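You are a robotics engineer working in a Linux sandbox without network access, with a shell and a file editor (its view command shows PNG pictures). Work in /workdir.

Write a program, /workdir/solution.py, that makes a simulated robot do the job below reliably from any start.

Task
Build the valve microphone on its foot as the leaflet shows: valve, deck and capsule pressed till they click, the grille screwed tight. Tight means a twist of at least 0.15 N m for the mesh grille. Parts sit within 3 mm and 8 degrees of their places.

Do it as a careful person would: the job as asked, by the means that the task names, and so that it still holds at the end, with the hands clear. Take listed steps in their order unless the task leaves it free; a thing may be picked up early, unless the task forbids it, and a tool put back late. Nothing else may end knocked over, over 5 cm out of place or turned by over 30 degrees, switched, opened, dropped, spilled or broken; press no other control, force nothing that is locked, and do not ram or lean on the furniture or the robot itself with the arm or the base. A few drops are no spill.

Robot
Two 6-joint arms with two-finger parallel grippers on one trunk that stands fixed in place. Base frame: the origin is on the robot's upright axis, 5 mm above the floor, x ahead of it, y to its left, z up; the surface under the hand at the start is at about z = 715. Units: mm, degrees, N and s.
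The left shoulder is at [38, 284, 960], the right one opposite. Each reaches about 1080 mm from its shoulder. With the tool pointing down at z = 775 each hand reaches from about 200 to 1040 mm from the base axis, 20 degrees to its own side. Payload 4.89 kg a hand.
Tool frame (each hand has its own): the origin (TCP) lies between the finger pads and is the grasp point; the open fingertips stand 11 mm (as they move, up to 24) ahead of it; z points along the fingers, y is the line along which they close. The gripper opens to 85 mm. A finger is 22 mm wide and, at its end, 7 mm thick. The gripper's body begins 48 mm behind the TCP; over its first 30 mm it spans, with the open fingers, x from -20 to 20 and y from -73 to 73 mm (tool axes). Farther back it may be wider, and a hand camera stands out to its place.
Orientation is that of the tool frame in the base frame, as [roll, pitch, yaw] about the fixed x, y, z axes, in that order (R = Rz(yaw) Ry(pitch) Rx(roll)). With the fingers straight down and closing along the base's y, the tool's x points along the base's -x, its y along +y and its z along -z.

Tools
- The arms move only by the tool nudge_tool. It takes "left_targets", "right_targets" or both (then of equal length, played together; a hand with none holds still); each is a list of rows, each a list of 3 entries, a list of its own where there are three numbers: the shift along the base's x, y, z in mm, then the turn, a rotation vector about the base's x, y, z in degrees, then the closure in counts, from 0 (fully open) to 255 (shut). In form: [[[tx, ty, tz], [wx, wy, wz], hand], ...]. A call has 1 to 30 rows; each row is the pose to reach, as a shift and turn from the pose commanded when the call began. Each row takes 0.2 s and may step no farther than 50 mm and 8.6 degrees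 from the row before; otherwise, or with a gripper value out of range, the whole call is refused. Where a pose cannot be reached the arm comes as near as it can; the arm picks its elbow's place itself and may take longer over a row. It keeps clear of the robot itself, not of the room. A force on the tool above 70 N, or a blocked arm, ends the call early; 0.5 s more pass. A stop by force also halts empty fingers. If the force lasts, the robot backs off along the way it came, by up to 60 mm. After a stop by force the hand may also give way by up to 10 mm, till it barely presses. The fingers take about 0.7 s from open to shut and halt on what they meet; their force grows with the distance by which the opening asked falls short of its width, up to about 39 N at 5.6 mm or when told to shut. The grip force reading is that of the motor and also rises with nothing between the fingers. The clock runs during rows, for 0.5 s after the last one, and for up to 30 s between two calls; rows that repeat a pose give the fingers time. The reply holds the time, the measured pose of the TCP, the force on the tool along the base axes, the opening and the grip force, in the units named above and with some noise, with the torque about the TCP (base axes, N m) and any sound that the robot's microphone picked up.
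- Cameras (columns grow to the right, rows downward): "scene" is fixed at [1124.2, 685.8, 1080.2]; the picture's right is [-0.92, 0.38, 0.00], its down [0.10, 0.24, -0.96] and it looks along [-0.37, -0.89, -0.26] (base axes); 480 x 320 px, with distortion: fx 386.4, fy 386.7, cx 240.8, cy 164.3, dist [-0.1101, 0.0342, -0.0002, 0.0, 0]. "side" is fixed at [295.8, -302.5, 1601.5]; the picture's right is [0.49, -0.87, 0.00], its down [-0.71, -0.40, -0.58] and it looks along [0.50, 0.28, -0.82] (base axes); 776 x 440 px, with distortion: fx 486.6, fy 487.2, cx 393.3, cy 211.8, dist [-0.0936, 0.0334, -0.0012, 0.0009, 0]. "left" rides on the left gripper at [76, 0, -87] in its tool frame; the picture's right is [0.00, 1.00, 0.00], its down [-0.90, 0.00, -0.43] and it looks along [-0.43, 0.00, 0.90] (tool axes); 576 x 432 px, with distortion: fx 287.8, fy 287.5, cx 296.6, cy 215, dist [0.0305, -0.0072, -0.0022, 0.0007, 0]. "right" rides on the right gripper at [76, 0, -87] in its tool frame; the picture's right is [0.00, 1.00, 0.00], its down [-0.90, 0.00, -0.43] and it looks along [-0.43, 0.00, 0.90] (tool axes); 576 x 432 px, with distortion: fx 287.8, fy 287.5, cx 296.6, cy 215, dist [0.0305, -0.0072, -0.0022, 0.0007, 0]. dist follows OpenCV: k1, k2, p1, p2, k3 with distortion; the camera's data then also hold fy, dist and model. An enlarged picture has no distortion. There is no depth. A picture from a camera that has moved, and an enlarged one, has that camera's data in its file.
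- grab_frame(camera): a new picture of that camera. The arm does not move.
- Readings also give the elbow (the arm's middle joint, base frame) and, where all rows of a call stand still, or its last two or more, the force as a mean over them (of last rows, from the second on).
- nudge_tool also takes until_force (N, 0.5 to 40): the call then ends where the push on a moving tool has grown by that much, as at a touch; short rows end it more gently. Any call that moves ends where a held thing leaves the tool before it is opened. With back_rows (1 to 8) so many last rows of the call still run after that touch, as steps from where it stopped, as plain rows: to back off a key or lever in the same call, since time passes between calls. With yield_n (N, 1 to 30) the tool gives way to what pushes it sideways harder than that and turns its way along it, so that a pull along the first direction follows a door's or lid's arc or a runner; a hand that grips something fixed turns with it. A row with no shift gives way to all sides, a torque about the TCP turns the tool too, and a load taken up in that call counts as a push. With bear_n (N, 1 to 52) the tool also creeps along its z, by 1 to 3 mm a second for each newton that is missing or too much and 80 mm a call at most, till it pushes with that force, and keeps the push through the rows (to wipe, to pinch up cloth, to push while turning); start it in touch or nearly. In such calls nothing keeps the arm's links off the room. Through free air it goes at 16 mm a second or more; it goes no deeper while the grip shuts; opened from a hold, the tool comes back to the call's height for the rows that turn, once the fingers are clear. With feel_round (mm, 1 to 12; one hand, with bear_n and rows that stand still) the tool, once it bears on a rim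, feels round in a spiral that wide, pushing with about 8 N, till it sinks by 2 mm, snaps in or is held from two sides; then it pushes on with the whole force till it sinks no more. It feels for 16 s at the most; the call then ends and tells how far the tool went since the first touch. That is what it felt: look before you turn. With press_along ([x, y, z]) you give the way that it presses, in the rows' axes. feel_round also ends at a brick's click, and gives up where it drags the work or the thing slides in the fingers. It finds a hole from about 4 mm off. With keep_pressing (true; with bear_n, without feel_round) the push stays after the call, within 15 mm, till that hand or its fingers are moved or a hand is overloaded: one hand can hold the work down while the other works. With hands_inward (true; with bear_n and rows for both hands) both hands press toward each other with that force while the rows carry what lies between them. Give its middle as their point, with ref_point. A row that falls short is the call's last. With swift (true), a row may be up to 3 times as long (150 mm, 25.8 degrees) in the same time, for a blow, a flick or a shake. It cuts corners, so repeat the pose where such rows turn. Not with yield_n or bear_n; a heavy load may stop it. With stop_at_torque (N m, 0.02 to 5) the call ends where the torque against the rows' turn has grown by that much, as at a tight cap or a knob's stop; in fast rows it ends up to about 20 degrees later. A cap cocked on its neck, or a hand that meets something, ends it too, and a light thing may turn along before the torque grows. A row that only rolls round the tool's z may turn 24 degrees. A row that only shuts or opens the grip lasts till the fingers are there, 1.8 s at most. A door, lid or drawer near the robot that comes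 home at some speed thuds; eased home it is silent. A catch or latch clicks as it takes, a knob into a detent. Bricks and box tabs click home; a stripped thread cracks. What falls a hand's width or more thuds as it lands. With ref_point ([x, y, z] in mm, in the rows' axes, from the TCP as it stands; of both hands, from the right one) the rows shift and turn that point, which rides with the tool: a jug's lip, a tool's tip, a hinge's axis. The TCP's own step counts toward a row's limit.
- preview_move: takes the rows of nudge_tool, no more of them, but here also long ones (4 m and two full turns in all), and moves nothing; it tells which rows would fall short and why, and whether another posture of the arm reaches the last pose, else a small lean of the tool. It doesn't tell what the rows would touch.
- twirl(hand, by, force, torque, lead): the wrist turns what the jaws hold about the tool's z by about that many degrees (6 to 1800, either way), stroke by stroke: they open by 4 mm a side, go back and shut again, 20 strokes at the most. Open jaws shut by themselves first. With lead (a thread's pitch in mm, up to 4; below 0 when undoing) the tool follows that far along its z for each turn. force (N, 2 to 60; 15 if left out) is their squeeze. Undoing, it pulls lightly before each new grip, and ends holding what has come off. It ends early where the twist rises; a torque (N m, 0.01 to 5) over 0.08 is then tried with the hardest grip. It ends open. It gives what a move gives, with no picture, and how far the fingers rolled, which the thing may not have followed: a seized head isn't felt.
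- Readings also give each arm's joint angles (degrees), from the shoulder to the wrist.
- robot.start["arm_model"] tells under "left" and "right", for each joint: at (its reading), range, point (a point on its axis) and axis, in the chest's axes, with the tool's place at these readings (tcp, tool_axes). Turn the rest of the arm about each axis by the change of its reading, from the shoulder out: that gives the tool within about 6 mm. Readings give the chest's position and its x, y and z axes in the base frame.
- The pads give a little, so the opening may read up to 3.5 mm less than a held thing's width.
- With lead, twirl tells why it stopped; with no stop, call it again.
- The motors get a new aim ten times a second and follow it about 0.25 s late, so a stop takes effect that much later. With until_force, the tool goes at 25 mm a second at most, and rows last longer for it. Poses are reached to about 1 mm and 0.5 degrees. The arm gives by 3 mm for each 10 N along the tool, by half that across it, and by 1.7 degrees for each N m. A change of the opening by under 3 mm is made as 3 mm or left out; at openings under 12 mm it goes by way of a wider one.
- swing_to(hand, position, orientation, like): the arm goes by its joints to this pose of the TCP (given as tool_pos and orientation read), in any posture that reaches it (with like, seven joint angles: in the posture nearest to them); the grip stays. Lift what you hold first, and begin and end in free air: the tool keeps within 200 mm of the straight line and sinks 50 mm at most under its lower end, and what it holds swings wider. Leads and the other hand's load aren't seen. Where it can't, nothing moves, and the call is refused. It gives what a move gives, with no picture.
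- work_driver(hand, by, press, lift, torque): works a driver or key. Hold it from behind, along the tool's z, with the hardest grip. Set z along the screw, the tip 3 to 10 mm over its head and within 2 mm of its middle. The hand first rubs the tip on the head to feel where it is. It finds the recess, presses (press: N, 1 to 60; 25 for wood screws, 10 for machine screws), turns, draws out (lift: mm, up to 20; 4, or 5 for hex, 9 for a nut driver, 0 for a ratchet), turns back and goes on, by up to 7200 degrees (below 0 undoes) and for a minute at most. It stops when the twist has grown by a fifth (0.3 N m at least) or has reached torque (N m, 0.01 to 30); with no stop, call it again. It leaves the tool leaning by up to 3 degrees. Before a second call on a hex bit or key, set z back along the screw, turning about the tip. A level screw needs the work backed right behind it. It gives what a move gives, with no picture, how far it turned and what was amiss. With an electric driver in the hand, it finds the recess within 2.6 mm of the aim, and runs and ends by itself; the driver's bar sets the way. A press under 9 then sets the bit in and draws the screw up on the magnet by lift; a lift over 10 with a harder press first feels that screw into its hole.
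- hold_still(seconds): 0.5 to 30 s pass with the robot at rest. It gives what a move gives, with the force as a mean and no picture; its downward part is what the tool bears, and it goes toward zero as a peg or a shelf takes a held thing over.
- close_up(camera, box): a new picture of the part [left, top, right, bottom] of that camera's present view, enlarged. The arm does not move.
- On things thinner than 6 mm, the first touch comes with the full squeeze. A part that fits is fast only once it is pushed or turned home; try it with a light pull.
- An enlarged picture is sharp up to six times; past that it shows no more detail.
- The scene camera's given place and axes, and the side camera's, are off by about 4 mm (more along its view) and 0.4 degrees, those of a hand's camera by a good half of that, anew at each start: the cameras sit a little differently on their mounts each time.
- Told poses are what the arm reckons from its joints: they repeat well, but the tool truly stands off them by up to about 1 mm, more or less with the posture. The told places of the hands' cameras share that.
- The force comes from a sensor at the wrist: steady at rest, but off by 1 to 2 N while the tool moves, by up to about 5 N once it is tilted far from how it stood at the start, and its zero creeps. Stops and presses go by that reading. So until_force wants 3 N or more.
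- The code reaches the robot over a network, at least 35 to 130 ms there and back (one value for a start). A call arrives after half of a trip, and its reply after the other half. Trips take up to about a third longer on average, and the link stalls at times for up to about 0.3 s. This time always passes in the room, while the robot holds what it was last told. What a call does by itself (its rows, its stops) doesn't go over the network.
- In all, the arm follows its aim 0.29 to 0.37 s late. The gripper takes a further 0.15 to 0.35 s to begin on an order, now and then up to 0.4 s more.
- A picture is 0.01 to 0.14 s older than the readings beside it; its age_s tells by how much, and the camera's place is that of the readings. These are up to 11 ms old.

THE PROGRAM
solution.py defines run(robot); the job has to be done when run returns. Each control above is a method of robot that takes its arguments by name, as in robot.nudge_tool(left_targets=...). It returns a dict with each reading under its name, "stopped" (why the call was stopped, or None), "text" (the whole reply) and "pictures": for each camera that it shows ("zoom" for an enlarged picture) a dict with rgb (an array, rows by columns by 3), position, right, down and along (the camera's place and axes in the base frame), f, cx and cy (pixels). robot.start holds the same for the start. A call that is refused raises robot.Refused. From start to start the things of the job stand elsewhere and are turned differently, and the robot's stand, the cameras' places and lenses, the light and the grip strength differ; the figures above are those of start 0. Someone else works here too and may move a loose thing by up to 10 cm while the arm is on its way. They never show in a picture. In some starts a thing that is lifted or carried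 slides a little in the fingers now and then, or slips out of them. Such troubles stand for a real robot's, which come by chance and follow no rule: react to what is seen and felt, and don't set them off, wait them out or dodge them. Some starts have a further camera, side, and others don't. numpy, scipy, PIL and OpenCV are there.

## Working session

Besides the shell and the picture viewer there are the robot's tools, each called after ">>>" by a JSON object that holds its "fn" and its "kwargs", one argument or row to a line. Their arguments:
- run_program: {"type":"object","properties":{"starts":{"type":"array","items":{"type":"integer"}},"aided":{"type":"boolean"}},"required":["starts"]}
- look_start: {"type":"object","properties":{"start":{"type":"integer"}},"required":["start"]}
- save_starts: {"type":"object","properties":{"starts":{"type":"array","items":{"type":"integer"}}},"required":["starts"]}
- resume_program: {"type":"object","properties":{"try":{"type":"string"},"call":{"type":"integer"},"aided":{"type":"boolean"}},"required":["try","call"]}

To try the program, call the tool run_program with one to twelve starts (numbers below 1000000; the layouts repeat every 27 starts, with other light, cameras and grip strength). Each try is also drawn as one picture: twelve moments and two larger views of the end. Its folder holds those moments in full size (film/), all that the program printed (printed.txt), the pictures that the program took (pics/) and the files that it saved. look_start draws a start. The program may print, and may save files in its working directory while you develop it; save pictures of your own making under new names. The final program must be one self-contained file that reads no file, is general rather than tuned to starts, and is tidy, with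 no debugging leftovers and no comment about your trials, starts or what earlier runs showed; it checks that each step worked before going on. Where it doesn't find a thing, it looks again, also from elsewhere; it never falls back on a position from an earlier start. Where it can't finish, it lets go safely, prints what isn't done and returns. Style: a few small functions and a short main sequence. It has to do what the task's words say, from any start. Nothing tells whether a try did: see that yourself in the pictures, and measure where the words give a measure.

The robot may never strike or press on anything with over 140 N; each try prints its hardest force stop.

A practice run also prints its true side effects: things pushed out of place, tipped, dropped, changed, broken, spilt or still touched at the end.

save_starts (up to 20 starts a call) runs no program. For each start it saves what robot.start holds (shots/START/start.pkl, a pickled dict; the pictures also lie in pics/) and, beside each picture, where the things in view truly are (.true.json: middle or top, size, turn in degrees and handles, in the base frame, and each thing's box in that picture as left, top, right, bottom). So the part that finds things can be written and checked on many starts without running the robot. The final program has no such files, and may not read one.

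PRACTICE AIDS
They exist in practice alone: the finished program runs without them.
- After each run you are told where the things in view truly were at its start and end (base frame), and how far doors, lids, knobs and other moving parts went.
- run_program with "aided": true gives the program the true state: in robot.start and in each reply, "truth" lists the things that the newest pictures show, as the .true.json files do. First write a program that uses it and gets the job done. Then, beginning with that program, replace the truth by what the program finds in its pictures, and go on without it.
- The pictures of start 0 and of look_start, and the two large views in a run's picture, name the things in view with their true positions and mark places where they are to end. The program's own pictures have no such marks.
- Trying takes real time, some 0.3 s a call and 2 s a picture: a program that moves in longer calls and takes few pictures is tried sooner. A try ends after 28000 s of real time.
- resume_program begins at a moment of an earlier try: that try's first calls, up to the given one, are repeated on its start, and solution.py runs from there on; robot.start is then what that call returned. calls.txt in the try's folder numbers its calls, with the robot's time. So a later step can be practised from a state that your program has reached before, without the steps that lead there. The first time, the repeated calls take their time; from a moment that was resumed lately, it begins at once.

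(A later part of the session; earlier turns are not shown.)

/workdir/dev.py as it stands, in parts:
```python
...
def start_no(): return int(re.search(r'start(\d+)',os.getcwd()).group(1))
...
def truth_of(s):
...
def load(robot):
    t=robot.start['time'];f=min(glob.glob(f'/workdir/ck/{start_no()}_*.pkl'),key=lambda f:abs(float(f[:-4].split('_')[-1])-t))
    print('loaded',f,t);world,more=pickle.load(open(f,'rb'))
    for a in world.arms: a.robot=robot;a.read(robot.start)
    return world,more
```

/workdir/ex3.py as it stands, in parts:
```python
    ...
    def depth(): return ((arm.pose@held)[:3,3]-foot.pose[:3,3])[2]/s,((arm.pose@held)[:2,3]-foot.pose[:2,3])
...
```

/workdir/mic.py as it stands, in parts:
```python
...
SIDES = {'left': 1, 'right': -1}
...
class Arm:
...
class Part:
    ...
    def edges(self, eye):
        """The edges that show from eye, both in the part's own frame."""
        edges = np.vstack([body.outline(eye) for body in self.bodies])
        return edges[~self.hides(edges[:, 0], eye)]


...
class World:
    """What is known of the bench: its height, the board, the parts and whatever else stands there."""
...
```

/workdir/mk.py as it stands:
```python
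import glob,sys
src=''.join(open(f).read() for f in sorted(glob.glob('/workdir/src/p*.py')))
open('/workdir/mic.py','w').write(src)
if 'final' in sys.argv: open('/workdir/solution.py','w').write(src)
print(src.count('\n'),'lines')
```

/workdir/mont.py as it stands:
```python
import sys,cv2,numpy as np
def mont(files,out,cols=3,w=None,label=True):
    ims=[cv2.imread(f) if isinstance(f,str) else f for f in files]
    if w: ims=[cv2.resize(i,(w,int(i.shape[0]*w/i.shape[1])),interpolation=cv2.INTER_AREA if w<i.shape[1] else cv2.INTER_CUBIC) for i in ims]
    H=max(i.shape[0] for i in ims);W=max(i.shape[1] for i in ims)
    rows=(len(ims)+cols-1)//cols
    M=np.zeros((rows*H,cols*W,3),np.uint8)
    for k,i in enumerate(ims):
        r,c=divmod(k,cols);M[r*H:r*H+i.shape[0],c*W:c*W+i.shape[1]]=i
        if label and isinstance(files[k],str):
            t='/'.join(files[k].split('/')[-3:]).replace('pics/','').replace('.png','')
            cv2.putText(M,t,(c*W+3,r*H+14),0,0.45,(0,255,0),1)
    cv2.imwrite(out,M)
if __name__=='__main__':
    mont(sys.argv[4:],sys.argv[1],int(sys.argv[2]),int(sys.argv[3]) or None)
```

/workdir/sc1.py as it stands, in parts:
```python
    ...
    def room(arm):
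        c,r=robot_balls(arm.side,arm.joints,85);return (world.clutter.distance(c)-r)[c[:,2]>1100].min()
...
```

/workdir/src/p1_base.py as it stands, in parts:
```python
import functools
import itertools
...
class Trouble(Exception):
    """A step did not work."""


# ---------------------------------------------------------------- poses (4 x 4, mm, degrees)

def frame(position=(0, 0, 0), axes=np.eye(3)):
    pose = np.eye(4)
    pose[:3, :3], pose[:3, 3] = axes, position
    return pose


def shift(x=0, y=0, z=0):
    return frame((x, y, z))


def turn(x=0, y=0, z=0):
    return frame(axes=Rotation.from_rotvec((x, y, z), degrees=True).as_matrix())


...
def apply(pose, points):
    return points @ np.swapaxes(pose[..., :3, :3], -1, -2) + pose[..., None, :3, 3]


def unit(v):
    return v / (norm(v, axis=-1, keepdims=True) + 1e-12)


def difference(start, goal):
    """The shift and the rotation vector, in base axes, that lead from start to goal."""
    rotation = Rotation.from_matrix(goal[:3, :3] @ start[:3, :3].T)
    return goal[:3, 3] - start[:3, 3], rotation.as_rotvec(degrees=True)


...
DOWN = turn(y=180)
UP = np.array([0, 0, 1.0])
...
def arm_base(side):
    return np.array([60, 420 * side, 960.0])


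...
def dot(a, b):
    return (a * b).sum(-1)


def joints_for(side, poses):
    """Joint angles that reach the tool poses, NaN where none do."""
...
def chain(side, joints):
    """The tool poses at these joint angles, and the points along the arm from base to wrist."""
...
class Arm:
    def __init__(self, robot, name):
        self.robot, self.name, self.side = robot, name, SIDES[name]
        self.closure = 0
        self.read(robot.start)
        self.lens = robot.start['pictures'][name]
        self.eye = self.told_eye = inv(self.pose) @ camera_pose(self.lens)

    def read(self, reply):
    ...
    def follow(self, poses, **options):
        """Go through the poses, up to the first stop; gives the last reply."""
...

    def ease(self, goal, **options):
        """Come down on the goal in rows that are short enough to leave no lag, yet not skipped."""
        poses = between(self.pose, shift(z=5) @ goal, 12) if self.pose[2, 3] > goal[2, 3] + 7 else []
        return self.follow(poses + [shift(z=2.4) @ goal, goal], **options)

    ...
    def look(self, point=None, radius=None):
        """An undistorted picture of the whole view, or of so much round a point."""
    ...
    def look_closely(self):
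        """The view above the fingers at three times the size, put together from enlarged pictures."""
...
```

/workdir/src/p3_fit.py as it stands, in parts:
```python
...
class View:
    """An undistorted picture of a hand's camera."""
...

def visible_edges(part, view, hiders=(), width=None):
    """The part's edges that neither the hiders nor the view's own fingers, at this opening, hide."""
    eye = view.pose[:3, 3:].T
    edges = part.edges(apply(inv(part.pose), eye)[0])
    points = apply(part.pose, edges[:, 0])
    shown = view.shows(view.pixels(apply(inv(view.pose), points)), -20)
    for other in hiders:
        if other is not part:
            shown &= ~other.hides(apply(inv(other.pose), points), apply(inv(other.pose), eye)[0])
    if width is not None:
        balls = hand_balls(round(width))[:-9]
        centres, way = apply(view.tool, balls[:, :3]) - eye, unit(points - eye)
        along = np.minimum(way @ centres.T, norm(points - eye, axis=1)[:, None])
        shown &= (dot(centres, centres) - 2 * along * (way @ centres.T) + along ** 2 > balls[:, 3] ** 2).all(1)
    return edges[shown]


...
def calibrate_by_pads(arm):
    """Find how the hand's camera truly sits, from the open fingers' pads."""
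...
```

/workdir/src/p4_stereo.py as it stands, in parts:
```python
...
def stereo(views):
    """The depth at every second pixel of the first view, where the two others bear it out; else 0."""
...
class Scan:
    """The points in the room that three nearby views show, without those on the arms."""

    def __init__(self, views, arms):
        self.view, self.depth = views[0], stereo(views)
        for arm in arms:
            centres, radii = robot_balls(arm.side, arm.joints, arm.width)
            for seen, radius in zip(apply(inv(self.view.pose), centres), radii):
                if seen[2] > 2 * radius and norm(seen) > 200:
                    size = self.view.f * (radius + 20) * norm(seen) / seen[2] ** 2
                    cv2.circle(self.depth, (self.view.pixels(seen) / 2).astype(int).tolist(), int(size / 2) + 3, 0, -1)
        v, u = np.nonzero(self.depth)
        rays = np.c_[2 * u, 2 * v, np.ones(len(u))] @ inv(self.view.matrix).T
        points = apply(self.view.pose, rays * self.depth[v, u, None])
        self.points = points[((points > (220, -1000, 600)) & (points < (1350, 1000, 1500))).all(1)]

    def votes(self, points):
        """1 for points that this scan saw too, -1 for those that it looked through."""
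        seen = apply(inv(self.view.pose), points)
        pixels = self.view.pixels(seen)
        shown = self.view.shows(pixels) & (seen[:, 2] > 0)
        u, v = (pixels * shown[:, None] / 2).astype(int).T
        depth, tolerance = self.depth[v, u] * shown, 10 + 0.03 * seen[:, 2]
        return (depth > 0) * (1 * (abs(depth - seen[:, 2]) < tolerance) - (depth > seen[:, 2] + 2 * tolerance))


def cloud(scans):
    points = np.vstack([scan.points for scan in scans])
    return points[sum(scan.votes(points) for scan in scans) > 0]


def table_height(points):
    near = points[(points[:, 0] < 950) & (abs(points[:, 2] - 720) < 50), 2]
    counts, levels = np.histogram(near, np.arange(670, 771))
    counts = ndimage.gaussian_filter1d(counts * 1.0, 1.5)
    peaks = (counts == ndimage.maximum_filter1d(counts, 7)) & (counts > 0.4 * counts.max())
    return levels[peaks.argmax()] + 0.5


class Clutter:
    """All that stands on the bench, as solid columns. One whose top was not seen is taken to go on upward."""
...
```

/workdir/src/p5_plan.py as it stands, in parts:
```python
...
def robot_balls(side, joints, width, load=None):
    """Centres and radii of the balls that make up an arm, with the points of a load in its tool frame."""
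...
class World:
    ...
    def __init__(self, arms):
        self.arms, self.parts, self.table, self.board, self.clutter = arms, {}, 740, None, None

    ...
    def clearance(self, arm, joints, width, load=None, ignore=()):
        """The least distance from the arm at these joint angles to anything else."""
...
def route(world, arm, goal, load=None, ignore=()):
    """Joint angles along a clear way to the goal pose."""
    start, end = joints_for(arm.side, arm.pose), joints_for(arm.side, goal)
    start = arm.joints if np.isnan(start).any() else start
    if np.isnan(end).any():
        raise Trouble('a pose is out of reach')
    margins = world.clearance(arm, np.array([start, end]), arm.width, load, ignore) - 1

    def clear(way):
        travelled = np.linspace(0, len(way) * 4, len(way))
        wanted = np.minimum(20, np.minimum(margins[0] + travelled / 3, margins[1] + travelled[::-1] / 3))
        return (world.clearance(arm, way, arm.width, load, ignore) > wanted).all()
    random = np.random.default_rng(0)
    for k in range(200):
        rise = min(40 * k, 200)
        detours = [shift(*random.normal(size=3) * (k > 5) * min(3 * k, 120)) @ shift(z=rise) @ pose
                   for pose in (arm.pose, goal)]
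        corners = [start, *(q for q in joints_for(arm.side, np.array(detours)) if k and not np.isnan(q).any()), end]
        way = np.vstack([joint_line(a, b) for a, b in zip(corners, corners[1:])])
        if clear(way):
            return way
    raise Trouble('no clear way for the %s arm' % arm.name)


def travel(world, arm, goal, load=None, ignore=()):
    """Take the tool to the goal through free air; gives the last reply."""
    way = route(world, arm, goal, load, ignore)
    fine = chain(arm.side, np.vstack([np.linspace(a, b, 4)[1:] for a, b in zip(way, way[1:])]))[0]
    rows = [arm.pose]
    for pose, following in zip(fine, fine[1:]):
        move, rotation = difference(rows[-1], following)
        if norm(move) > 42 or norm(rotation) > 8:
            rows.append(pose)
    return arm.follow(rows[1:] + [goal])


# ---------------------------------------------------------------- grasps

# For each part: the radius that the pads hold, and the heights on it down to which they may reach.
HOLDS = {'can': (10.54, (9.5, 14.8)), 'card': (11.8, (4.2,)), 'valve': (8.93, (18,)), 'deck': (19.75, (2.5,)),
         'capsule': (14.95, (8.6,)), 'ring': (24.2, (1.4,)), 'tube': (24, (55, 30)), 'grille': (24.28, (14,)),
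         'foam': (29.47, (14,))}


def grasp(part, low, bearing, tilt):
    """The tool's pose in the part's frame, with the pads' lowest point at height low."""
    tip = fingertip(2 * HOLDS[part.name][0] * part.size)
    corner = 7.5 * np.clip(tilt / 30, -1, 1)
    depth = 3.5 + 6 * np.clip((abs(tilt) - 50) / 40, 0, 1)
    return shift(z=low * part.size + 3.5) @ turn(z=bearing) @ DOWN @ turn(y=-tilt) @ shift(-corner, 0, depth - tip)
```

View /workdir/v/a.png

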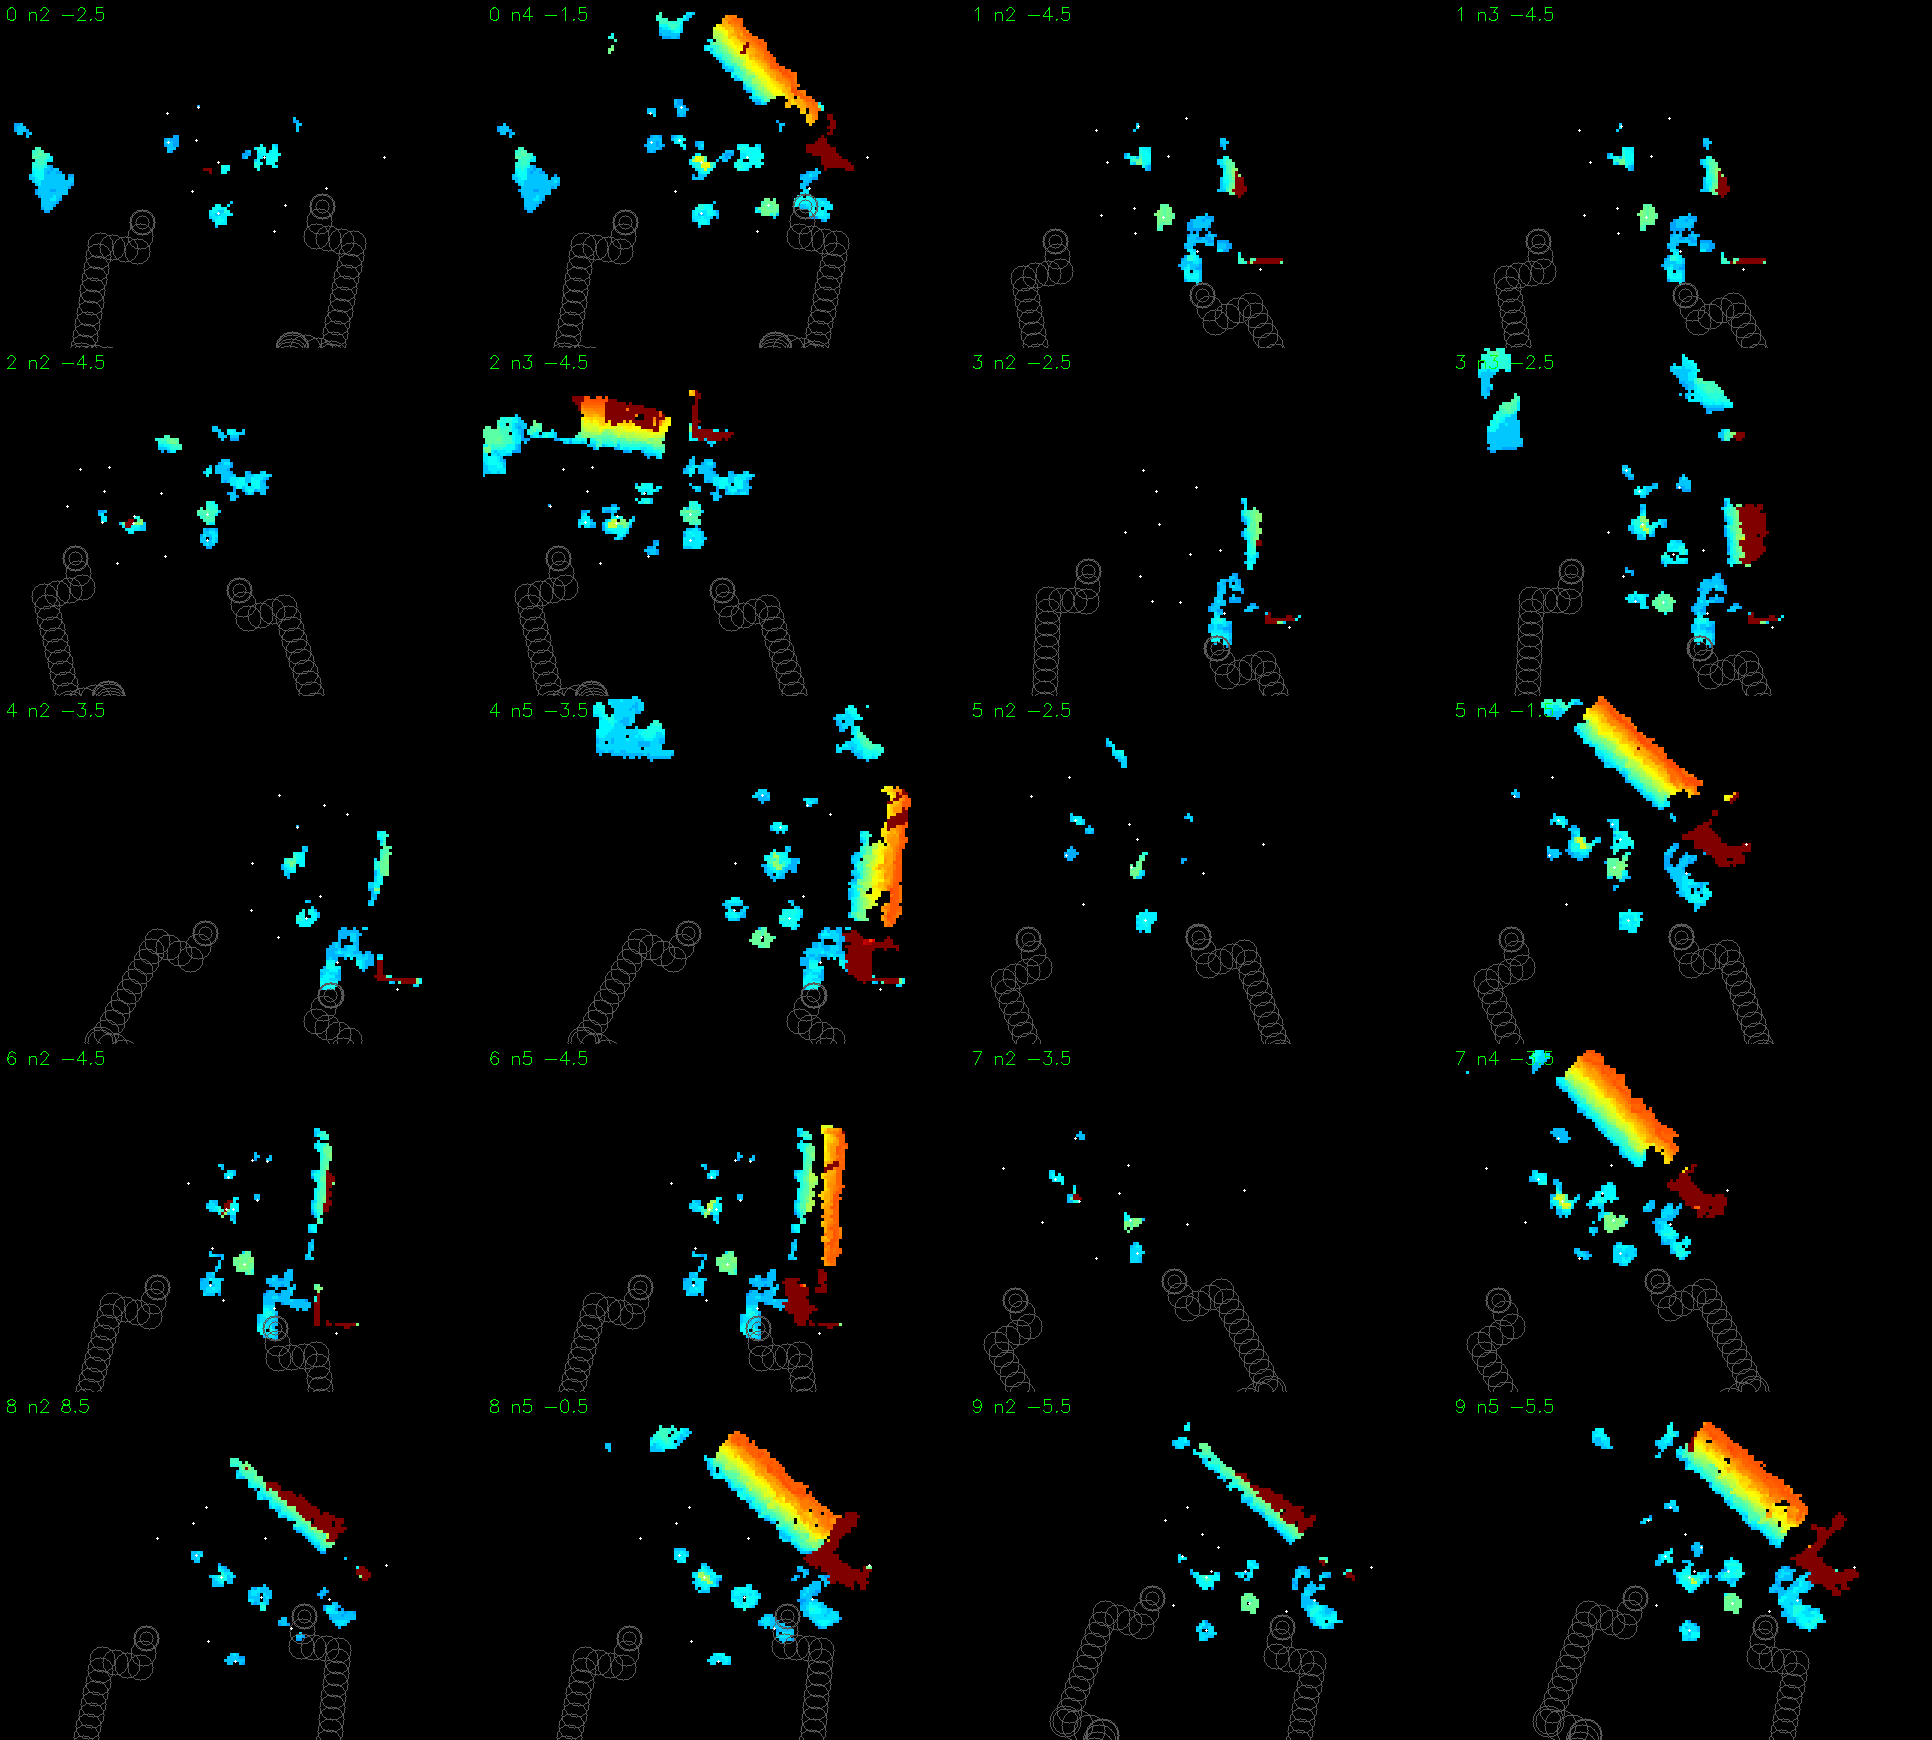

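```bash
cd /workdir && python3 - <<'E'
p='/workdir/src/p4_stereo.py';s=open(p).read()
a=s.index("    def __init__(self, views, arms)");b=s.index("    def votes")
s=s[:a]+'''    def __init__(self, views, arms):
        self.view, self.depth = views[0], stereo(views)
        v, u = np.nonzero(self.depth)
        rays = np.c_[2 * u, 2 * v, np.ones(len(u))] @ inv(self.view.matrix).T
        points, eye = apply(self.view.pose, rays * self.depth[v, u, None]), self.view.pose[:3, 3]
        centres, radii = (np.concatenate(both) for both in zip(*(robot_balls(a.side, a.joints, 85) for a in arms)))
        large = (norm(centres - eye, axis=1) > 200) & (radii > 10)
        free = ~behind(eye, apply(self.view.pose, rays * 2000), centres[large], radii[large] + 25)
        self.depth[v, u] *= free
        self.points = points[free & ((points > (220, -1000, 600)) & (points < (1350, 1000, 1500))).all(1)]

'''+s[b:]
open(p,'w').write(s)
p='/workdir/src/p3_fit.py';s=open(p).read()
a=s.index("        centres, way = apply(view.tool");b=s.index("    return edges[shown]")
s=s[:a]+"        shown &= ~behind(eye[0], points, apply(view.tool, balls[:, :3]), balls[:, 3])\n"+s[b:]
s=s.replace('''def visible_edges(''','''def behind(eye, points, centres, radii):
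    """Which points the balls hide from eye."""
    along = unit(points - eye) @ (centres - eye).T
    nearest = np.clip(along, 0, norm(points - eye, axis=1)[:, None])
    return (dot(centres - eye, centres - eye) - 2 * nearest * along + nearest ** 2 < radii ** 2).any(1)


def visible_edges(''')
open(p,'w').write(s)
p='/workdir/src/p5_plan.py';s=open(p).read()
s=s[:s.index("def travel(")]+'''def travel(world, arm, goal, load=None, ignore=()):
    """Take the tool to the goal through free air; if it meets something, go back and allow more room."""
    way = route(world, arm, goal, load, ignore)
    fine = chain(arm.side, np.vstack([np.linspace(a, b, 4)[1:] for a, b in zip(way, way[1:])]))[0]
    rows = [arm.pose]
    for pose, following in zip(fine, fine[1:]):
        move, rotation = difference(rows[-1], following)
        if norm(move) > 42 or norm(rotation) > 8:
            rows.append(pose)
    reply = arm.follow(rows[1:] + [goal])
    if reply['stopped']:
        raise Trouble(reply['stopped'])


def viewpoints(world, arm, point, distances, count, pitches=(-12, 0, 12), leans=(0, 12, 24, 36), room=35):
    """Tool poses from which the hand's camera sees the point, from sides that differ as much as they can."""
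    sideways = unit(np.cross(point - arm_base(arm.side), UP))
    axes = (np.array([turn(*sideways * lean) for lean in leans])[:, None, None]
            @ np.array([turn(z=yaw) for yaw in range(-135, 136, 15)])[:, None]
            @ np.array([turn(y=-pitch) @ DOWN for pitch in pitches])).reshape(-1, 4, 4)
    sight = arm.eye[:3, :3] @ unit(np.array([0, -0.2, 1]))
    poses = np.vstack([shift(*point) @ axes @ shift(*-arm.eye[:3, 3] - d * sight) for d in distances])
    ways = poses[:, :3, :3] @ sight
    usable = (ways[:, 2] < -0.8) | (min(pitches) > 45)
    usable[usable] = world.clearance(arm, joints_for(arm.side, poses[usable]), arm.width) > room
    poses, ways, chosen = poses[usable], ways[usable], []
    marks = np.c_[ways, 0.25 * poses[:, :3, 0]]
    gaps = 1 - norm(ways - ways.sum(0) / max(len(ways), 1), axis=1)
    for _ in range(min(count, len(poses))):
        distance = norm(marks - marks[gaps.argmax()], axis=1)
        chosen.append(poses[gaps.argmax()])
        gaps = distance if len(chosen) == 1 else np.minimum(gaps, distance)
    return chosen
'''+s[s.index("\n\n# ---------------------------------------------------------------- grasps"):]
s=s.replace("self.arms, self.parts, self.table, self.board, self.clutter = arms, {}, 740, None, None","self.arms, self.parts, self.scans = arms, {}, []\n        self.table, self.board, self.clutter = 900, None, None")
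open(p,'w').write(s)
E
cat > src/p7_survey.py <<'E'


# ---------------------------------------------------------------- the survey

def scan(world, arm, spread=50):
    """Measure what the hand's camera sees, by two small moves toward the other arm and upward."""
    start, views = arm.pose, [arm.look()]
    across = start[:3, 1] * np.sign(start[:3, 1] @ (-0.5, -arm.side, 0))
    for move in (across, across / 2 - 0.9 * (start @ arm.eye)[:3, 1]):
        arm.go(shift(*move * spread) @ start)
        views.append(arm.look())
    world.scans.append(Scan(views, world.arms))
    arm.go(start)


def redraw(world):
    """Map what the scans show besides the known parts."""
    points = cloud(world.scans)
    if world.board is None:
        world.table = table_height(points)
    for part in world.parts.values():
        if part.pose is not None:
            points = points[part.distance(points) > 30]
    world.clutter = Clutter(points, world.table, world.scans)


def map_bench(world):
    """Look round with the wrists alone; then let the arm with more room look at what towers over the bench."""
    for arm in world.arms:
        home = arm.joints
        for raised, inward, rolled in ((0, 0, 0), (22, 10, 20), (45, 42, 35)):
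            wrist = home[1] + home[2] + raised, 90 + inward, -rolled
            travel(world, arm, chain(arm.side, np.r_[home[:3], wrist])[0])
            scan(world, arm)
        travel(world, arm, chain(arm.side, home)[0])
    redraw(world)
    towers = world.clutter.towers
    if len(towers):
        gaps = np.array([norm(towers - chain(arm.side, arm.joints)[1][4, :2], axis=1) for arm in world.arms])
        arm, tower = world.arms[gaps.min(1).argmax()], towers[gaps.min(0).argmin()]
        for pose in viewpoints(world, arm, np.r_[tower, 1200], (480, 560, 640), 2, (70, 85), (0,), 90):
            travel(world, arm, pose)
            scan(world, arm, 65)
        redraw(world)


def park(world, arm, away_from):
    """Draw the arm back to where it has room and is out of the way."""
    poses = np.array([frame((x, arm.side * y, z)) @ DOWN for x in (280, 340, 400, 480) for y in range(50, 451, 50)
                      for z in (1100, 1200)])
    merit = (4 * np.minimum(world.clearance(arm, joints_for(arm.side, poses), 85), 150)
             + norm(poses[:, :3, 3] - away_from, axis=1) - 0.2 * norm(poses[:, :3, 3] - arm.pose[:3, 3], axis=1))
    travel(world, arm, poses[merit.argmax()])
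E
python3 - <<'E'
p='/workdir/src/p1_base.py';s=open(p).read()
s=s.replace('''    def ease(''','''    def go(self, goal, mm=45, **options):
        """A straight move on which nothing should be met."""
        reply = self.move(goal, mm, **options)
        if reply['stopped']:
            raise Trouble(reply['stopped'])

    def ease(''')
open(p,'w').write(s)
E
python3 mk.py; python3 - <<'E'
from dev import *
for side in(1,-1):
  home=joints_for(side,frame((550,side*200,1030))@DOWN);print(home)
  for raised, inward, rolled in ((0, 0, 0), (22, 10, 20), (45, 42, 35),(45,42,-35)):
    P=chain(side,np.r_[home[:3],home[1] + home[2] + raised, 90 + inward, -rolled])[0];print(side,P[:3,3],'z',P[:3,2],'y',P[:3,1],'x',P[:3,0])
E
```

```text
789 lines
[  9.73   5.96 100.45 106.4   90.     9.73]
1 [ 550.  200. 1030.] z [ 0.  0. -1.] y [0.17 0.99 0.  ] x [-0.99  0.17 -0.  ]
1 [ 623.71  144.72 1088.49] z [ 0.33 -0.23 -0.91] y [ 0.53  0.85 -0.02] x [-0.78  0.48 -0.41]
1 [ 619.09   23.85 1215.54] z [ 0.4  -0.75 -0.53] y [0.88 0.47 0.02] x [-0.23  0.47 -0.85]
1 [ 619.09   23.85 1215.54] z [ 0.4  -0.75 -0.53] y [ 0.09  0.6  -0.79] x [-0.91 -0.28 -0.31]
[  9.73   5.96 100.45 106.4   90.     9.73]
-1 [ 550. -200. 1030.] z [ 0. -0. -1.] y [-0.17  0.99 -0.  ] x [-0.99 -0.17 -0.  ]
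-1 [ 623.71 -144.72 1088.49] z [ 0.33  0.23 -0.91] y [-0.53  0.85  0.02] x [-0.78 -0.48 -0.41]
-1 [ 619.09  -23.85 1215.54] z [ 0.4   0.75 -0.53] y [-0.88  0.47 -0.02] x [-0.23 -0.47 -0.85]
-1 [ 619.09  -23.85 1215.54] z [ 0.4   0.75 -0.53] y [-0.09  0.6   0.79] x [-0.91  0.28 -0.31]
```

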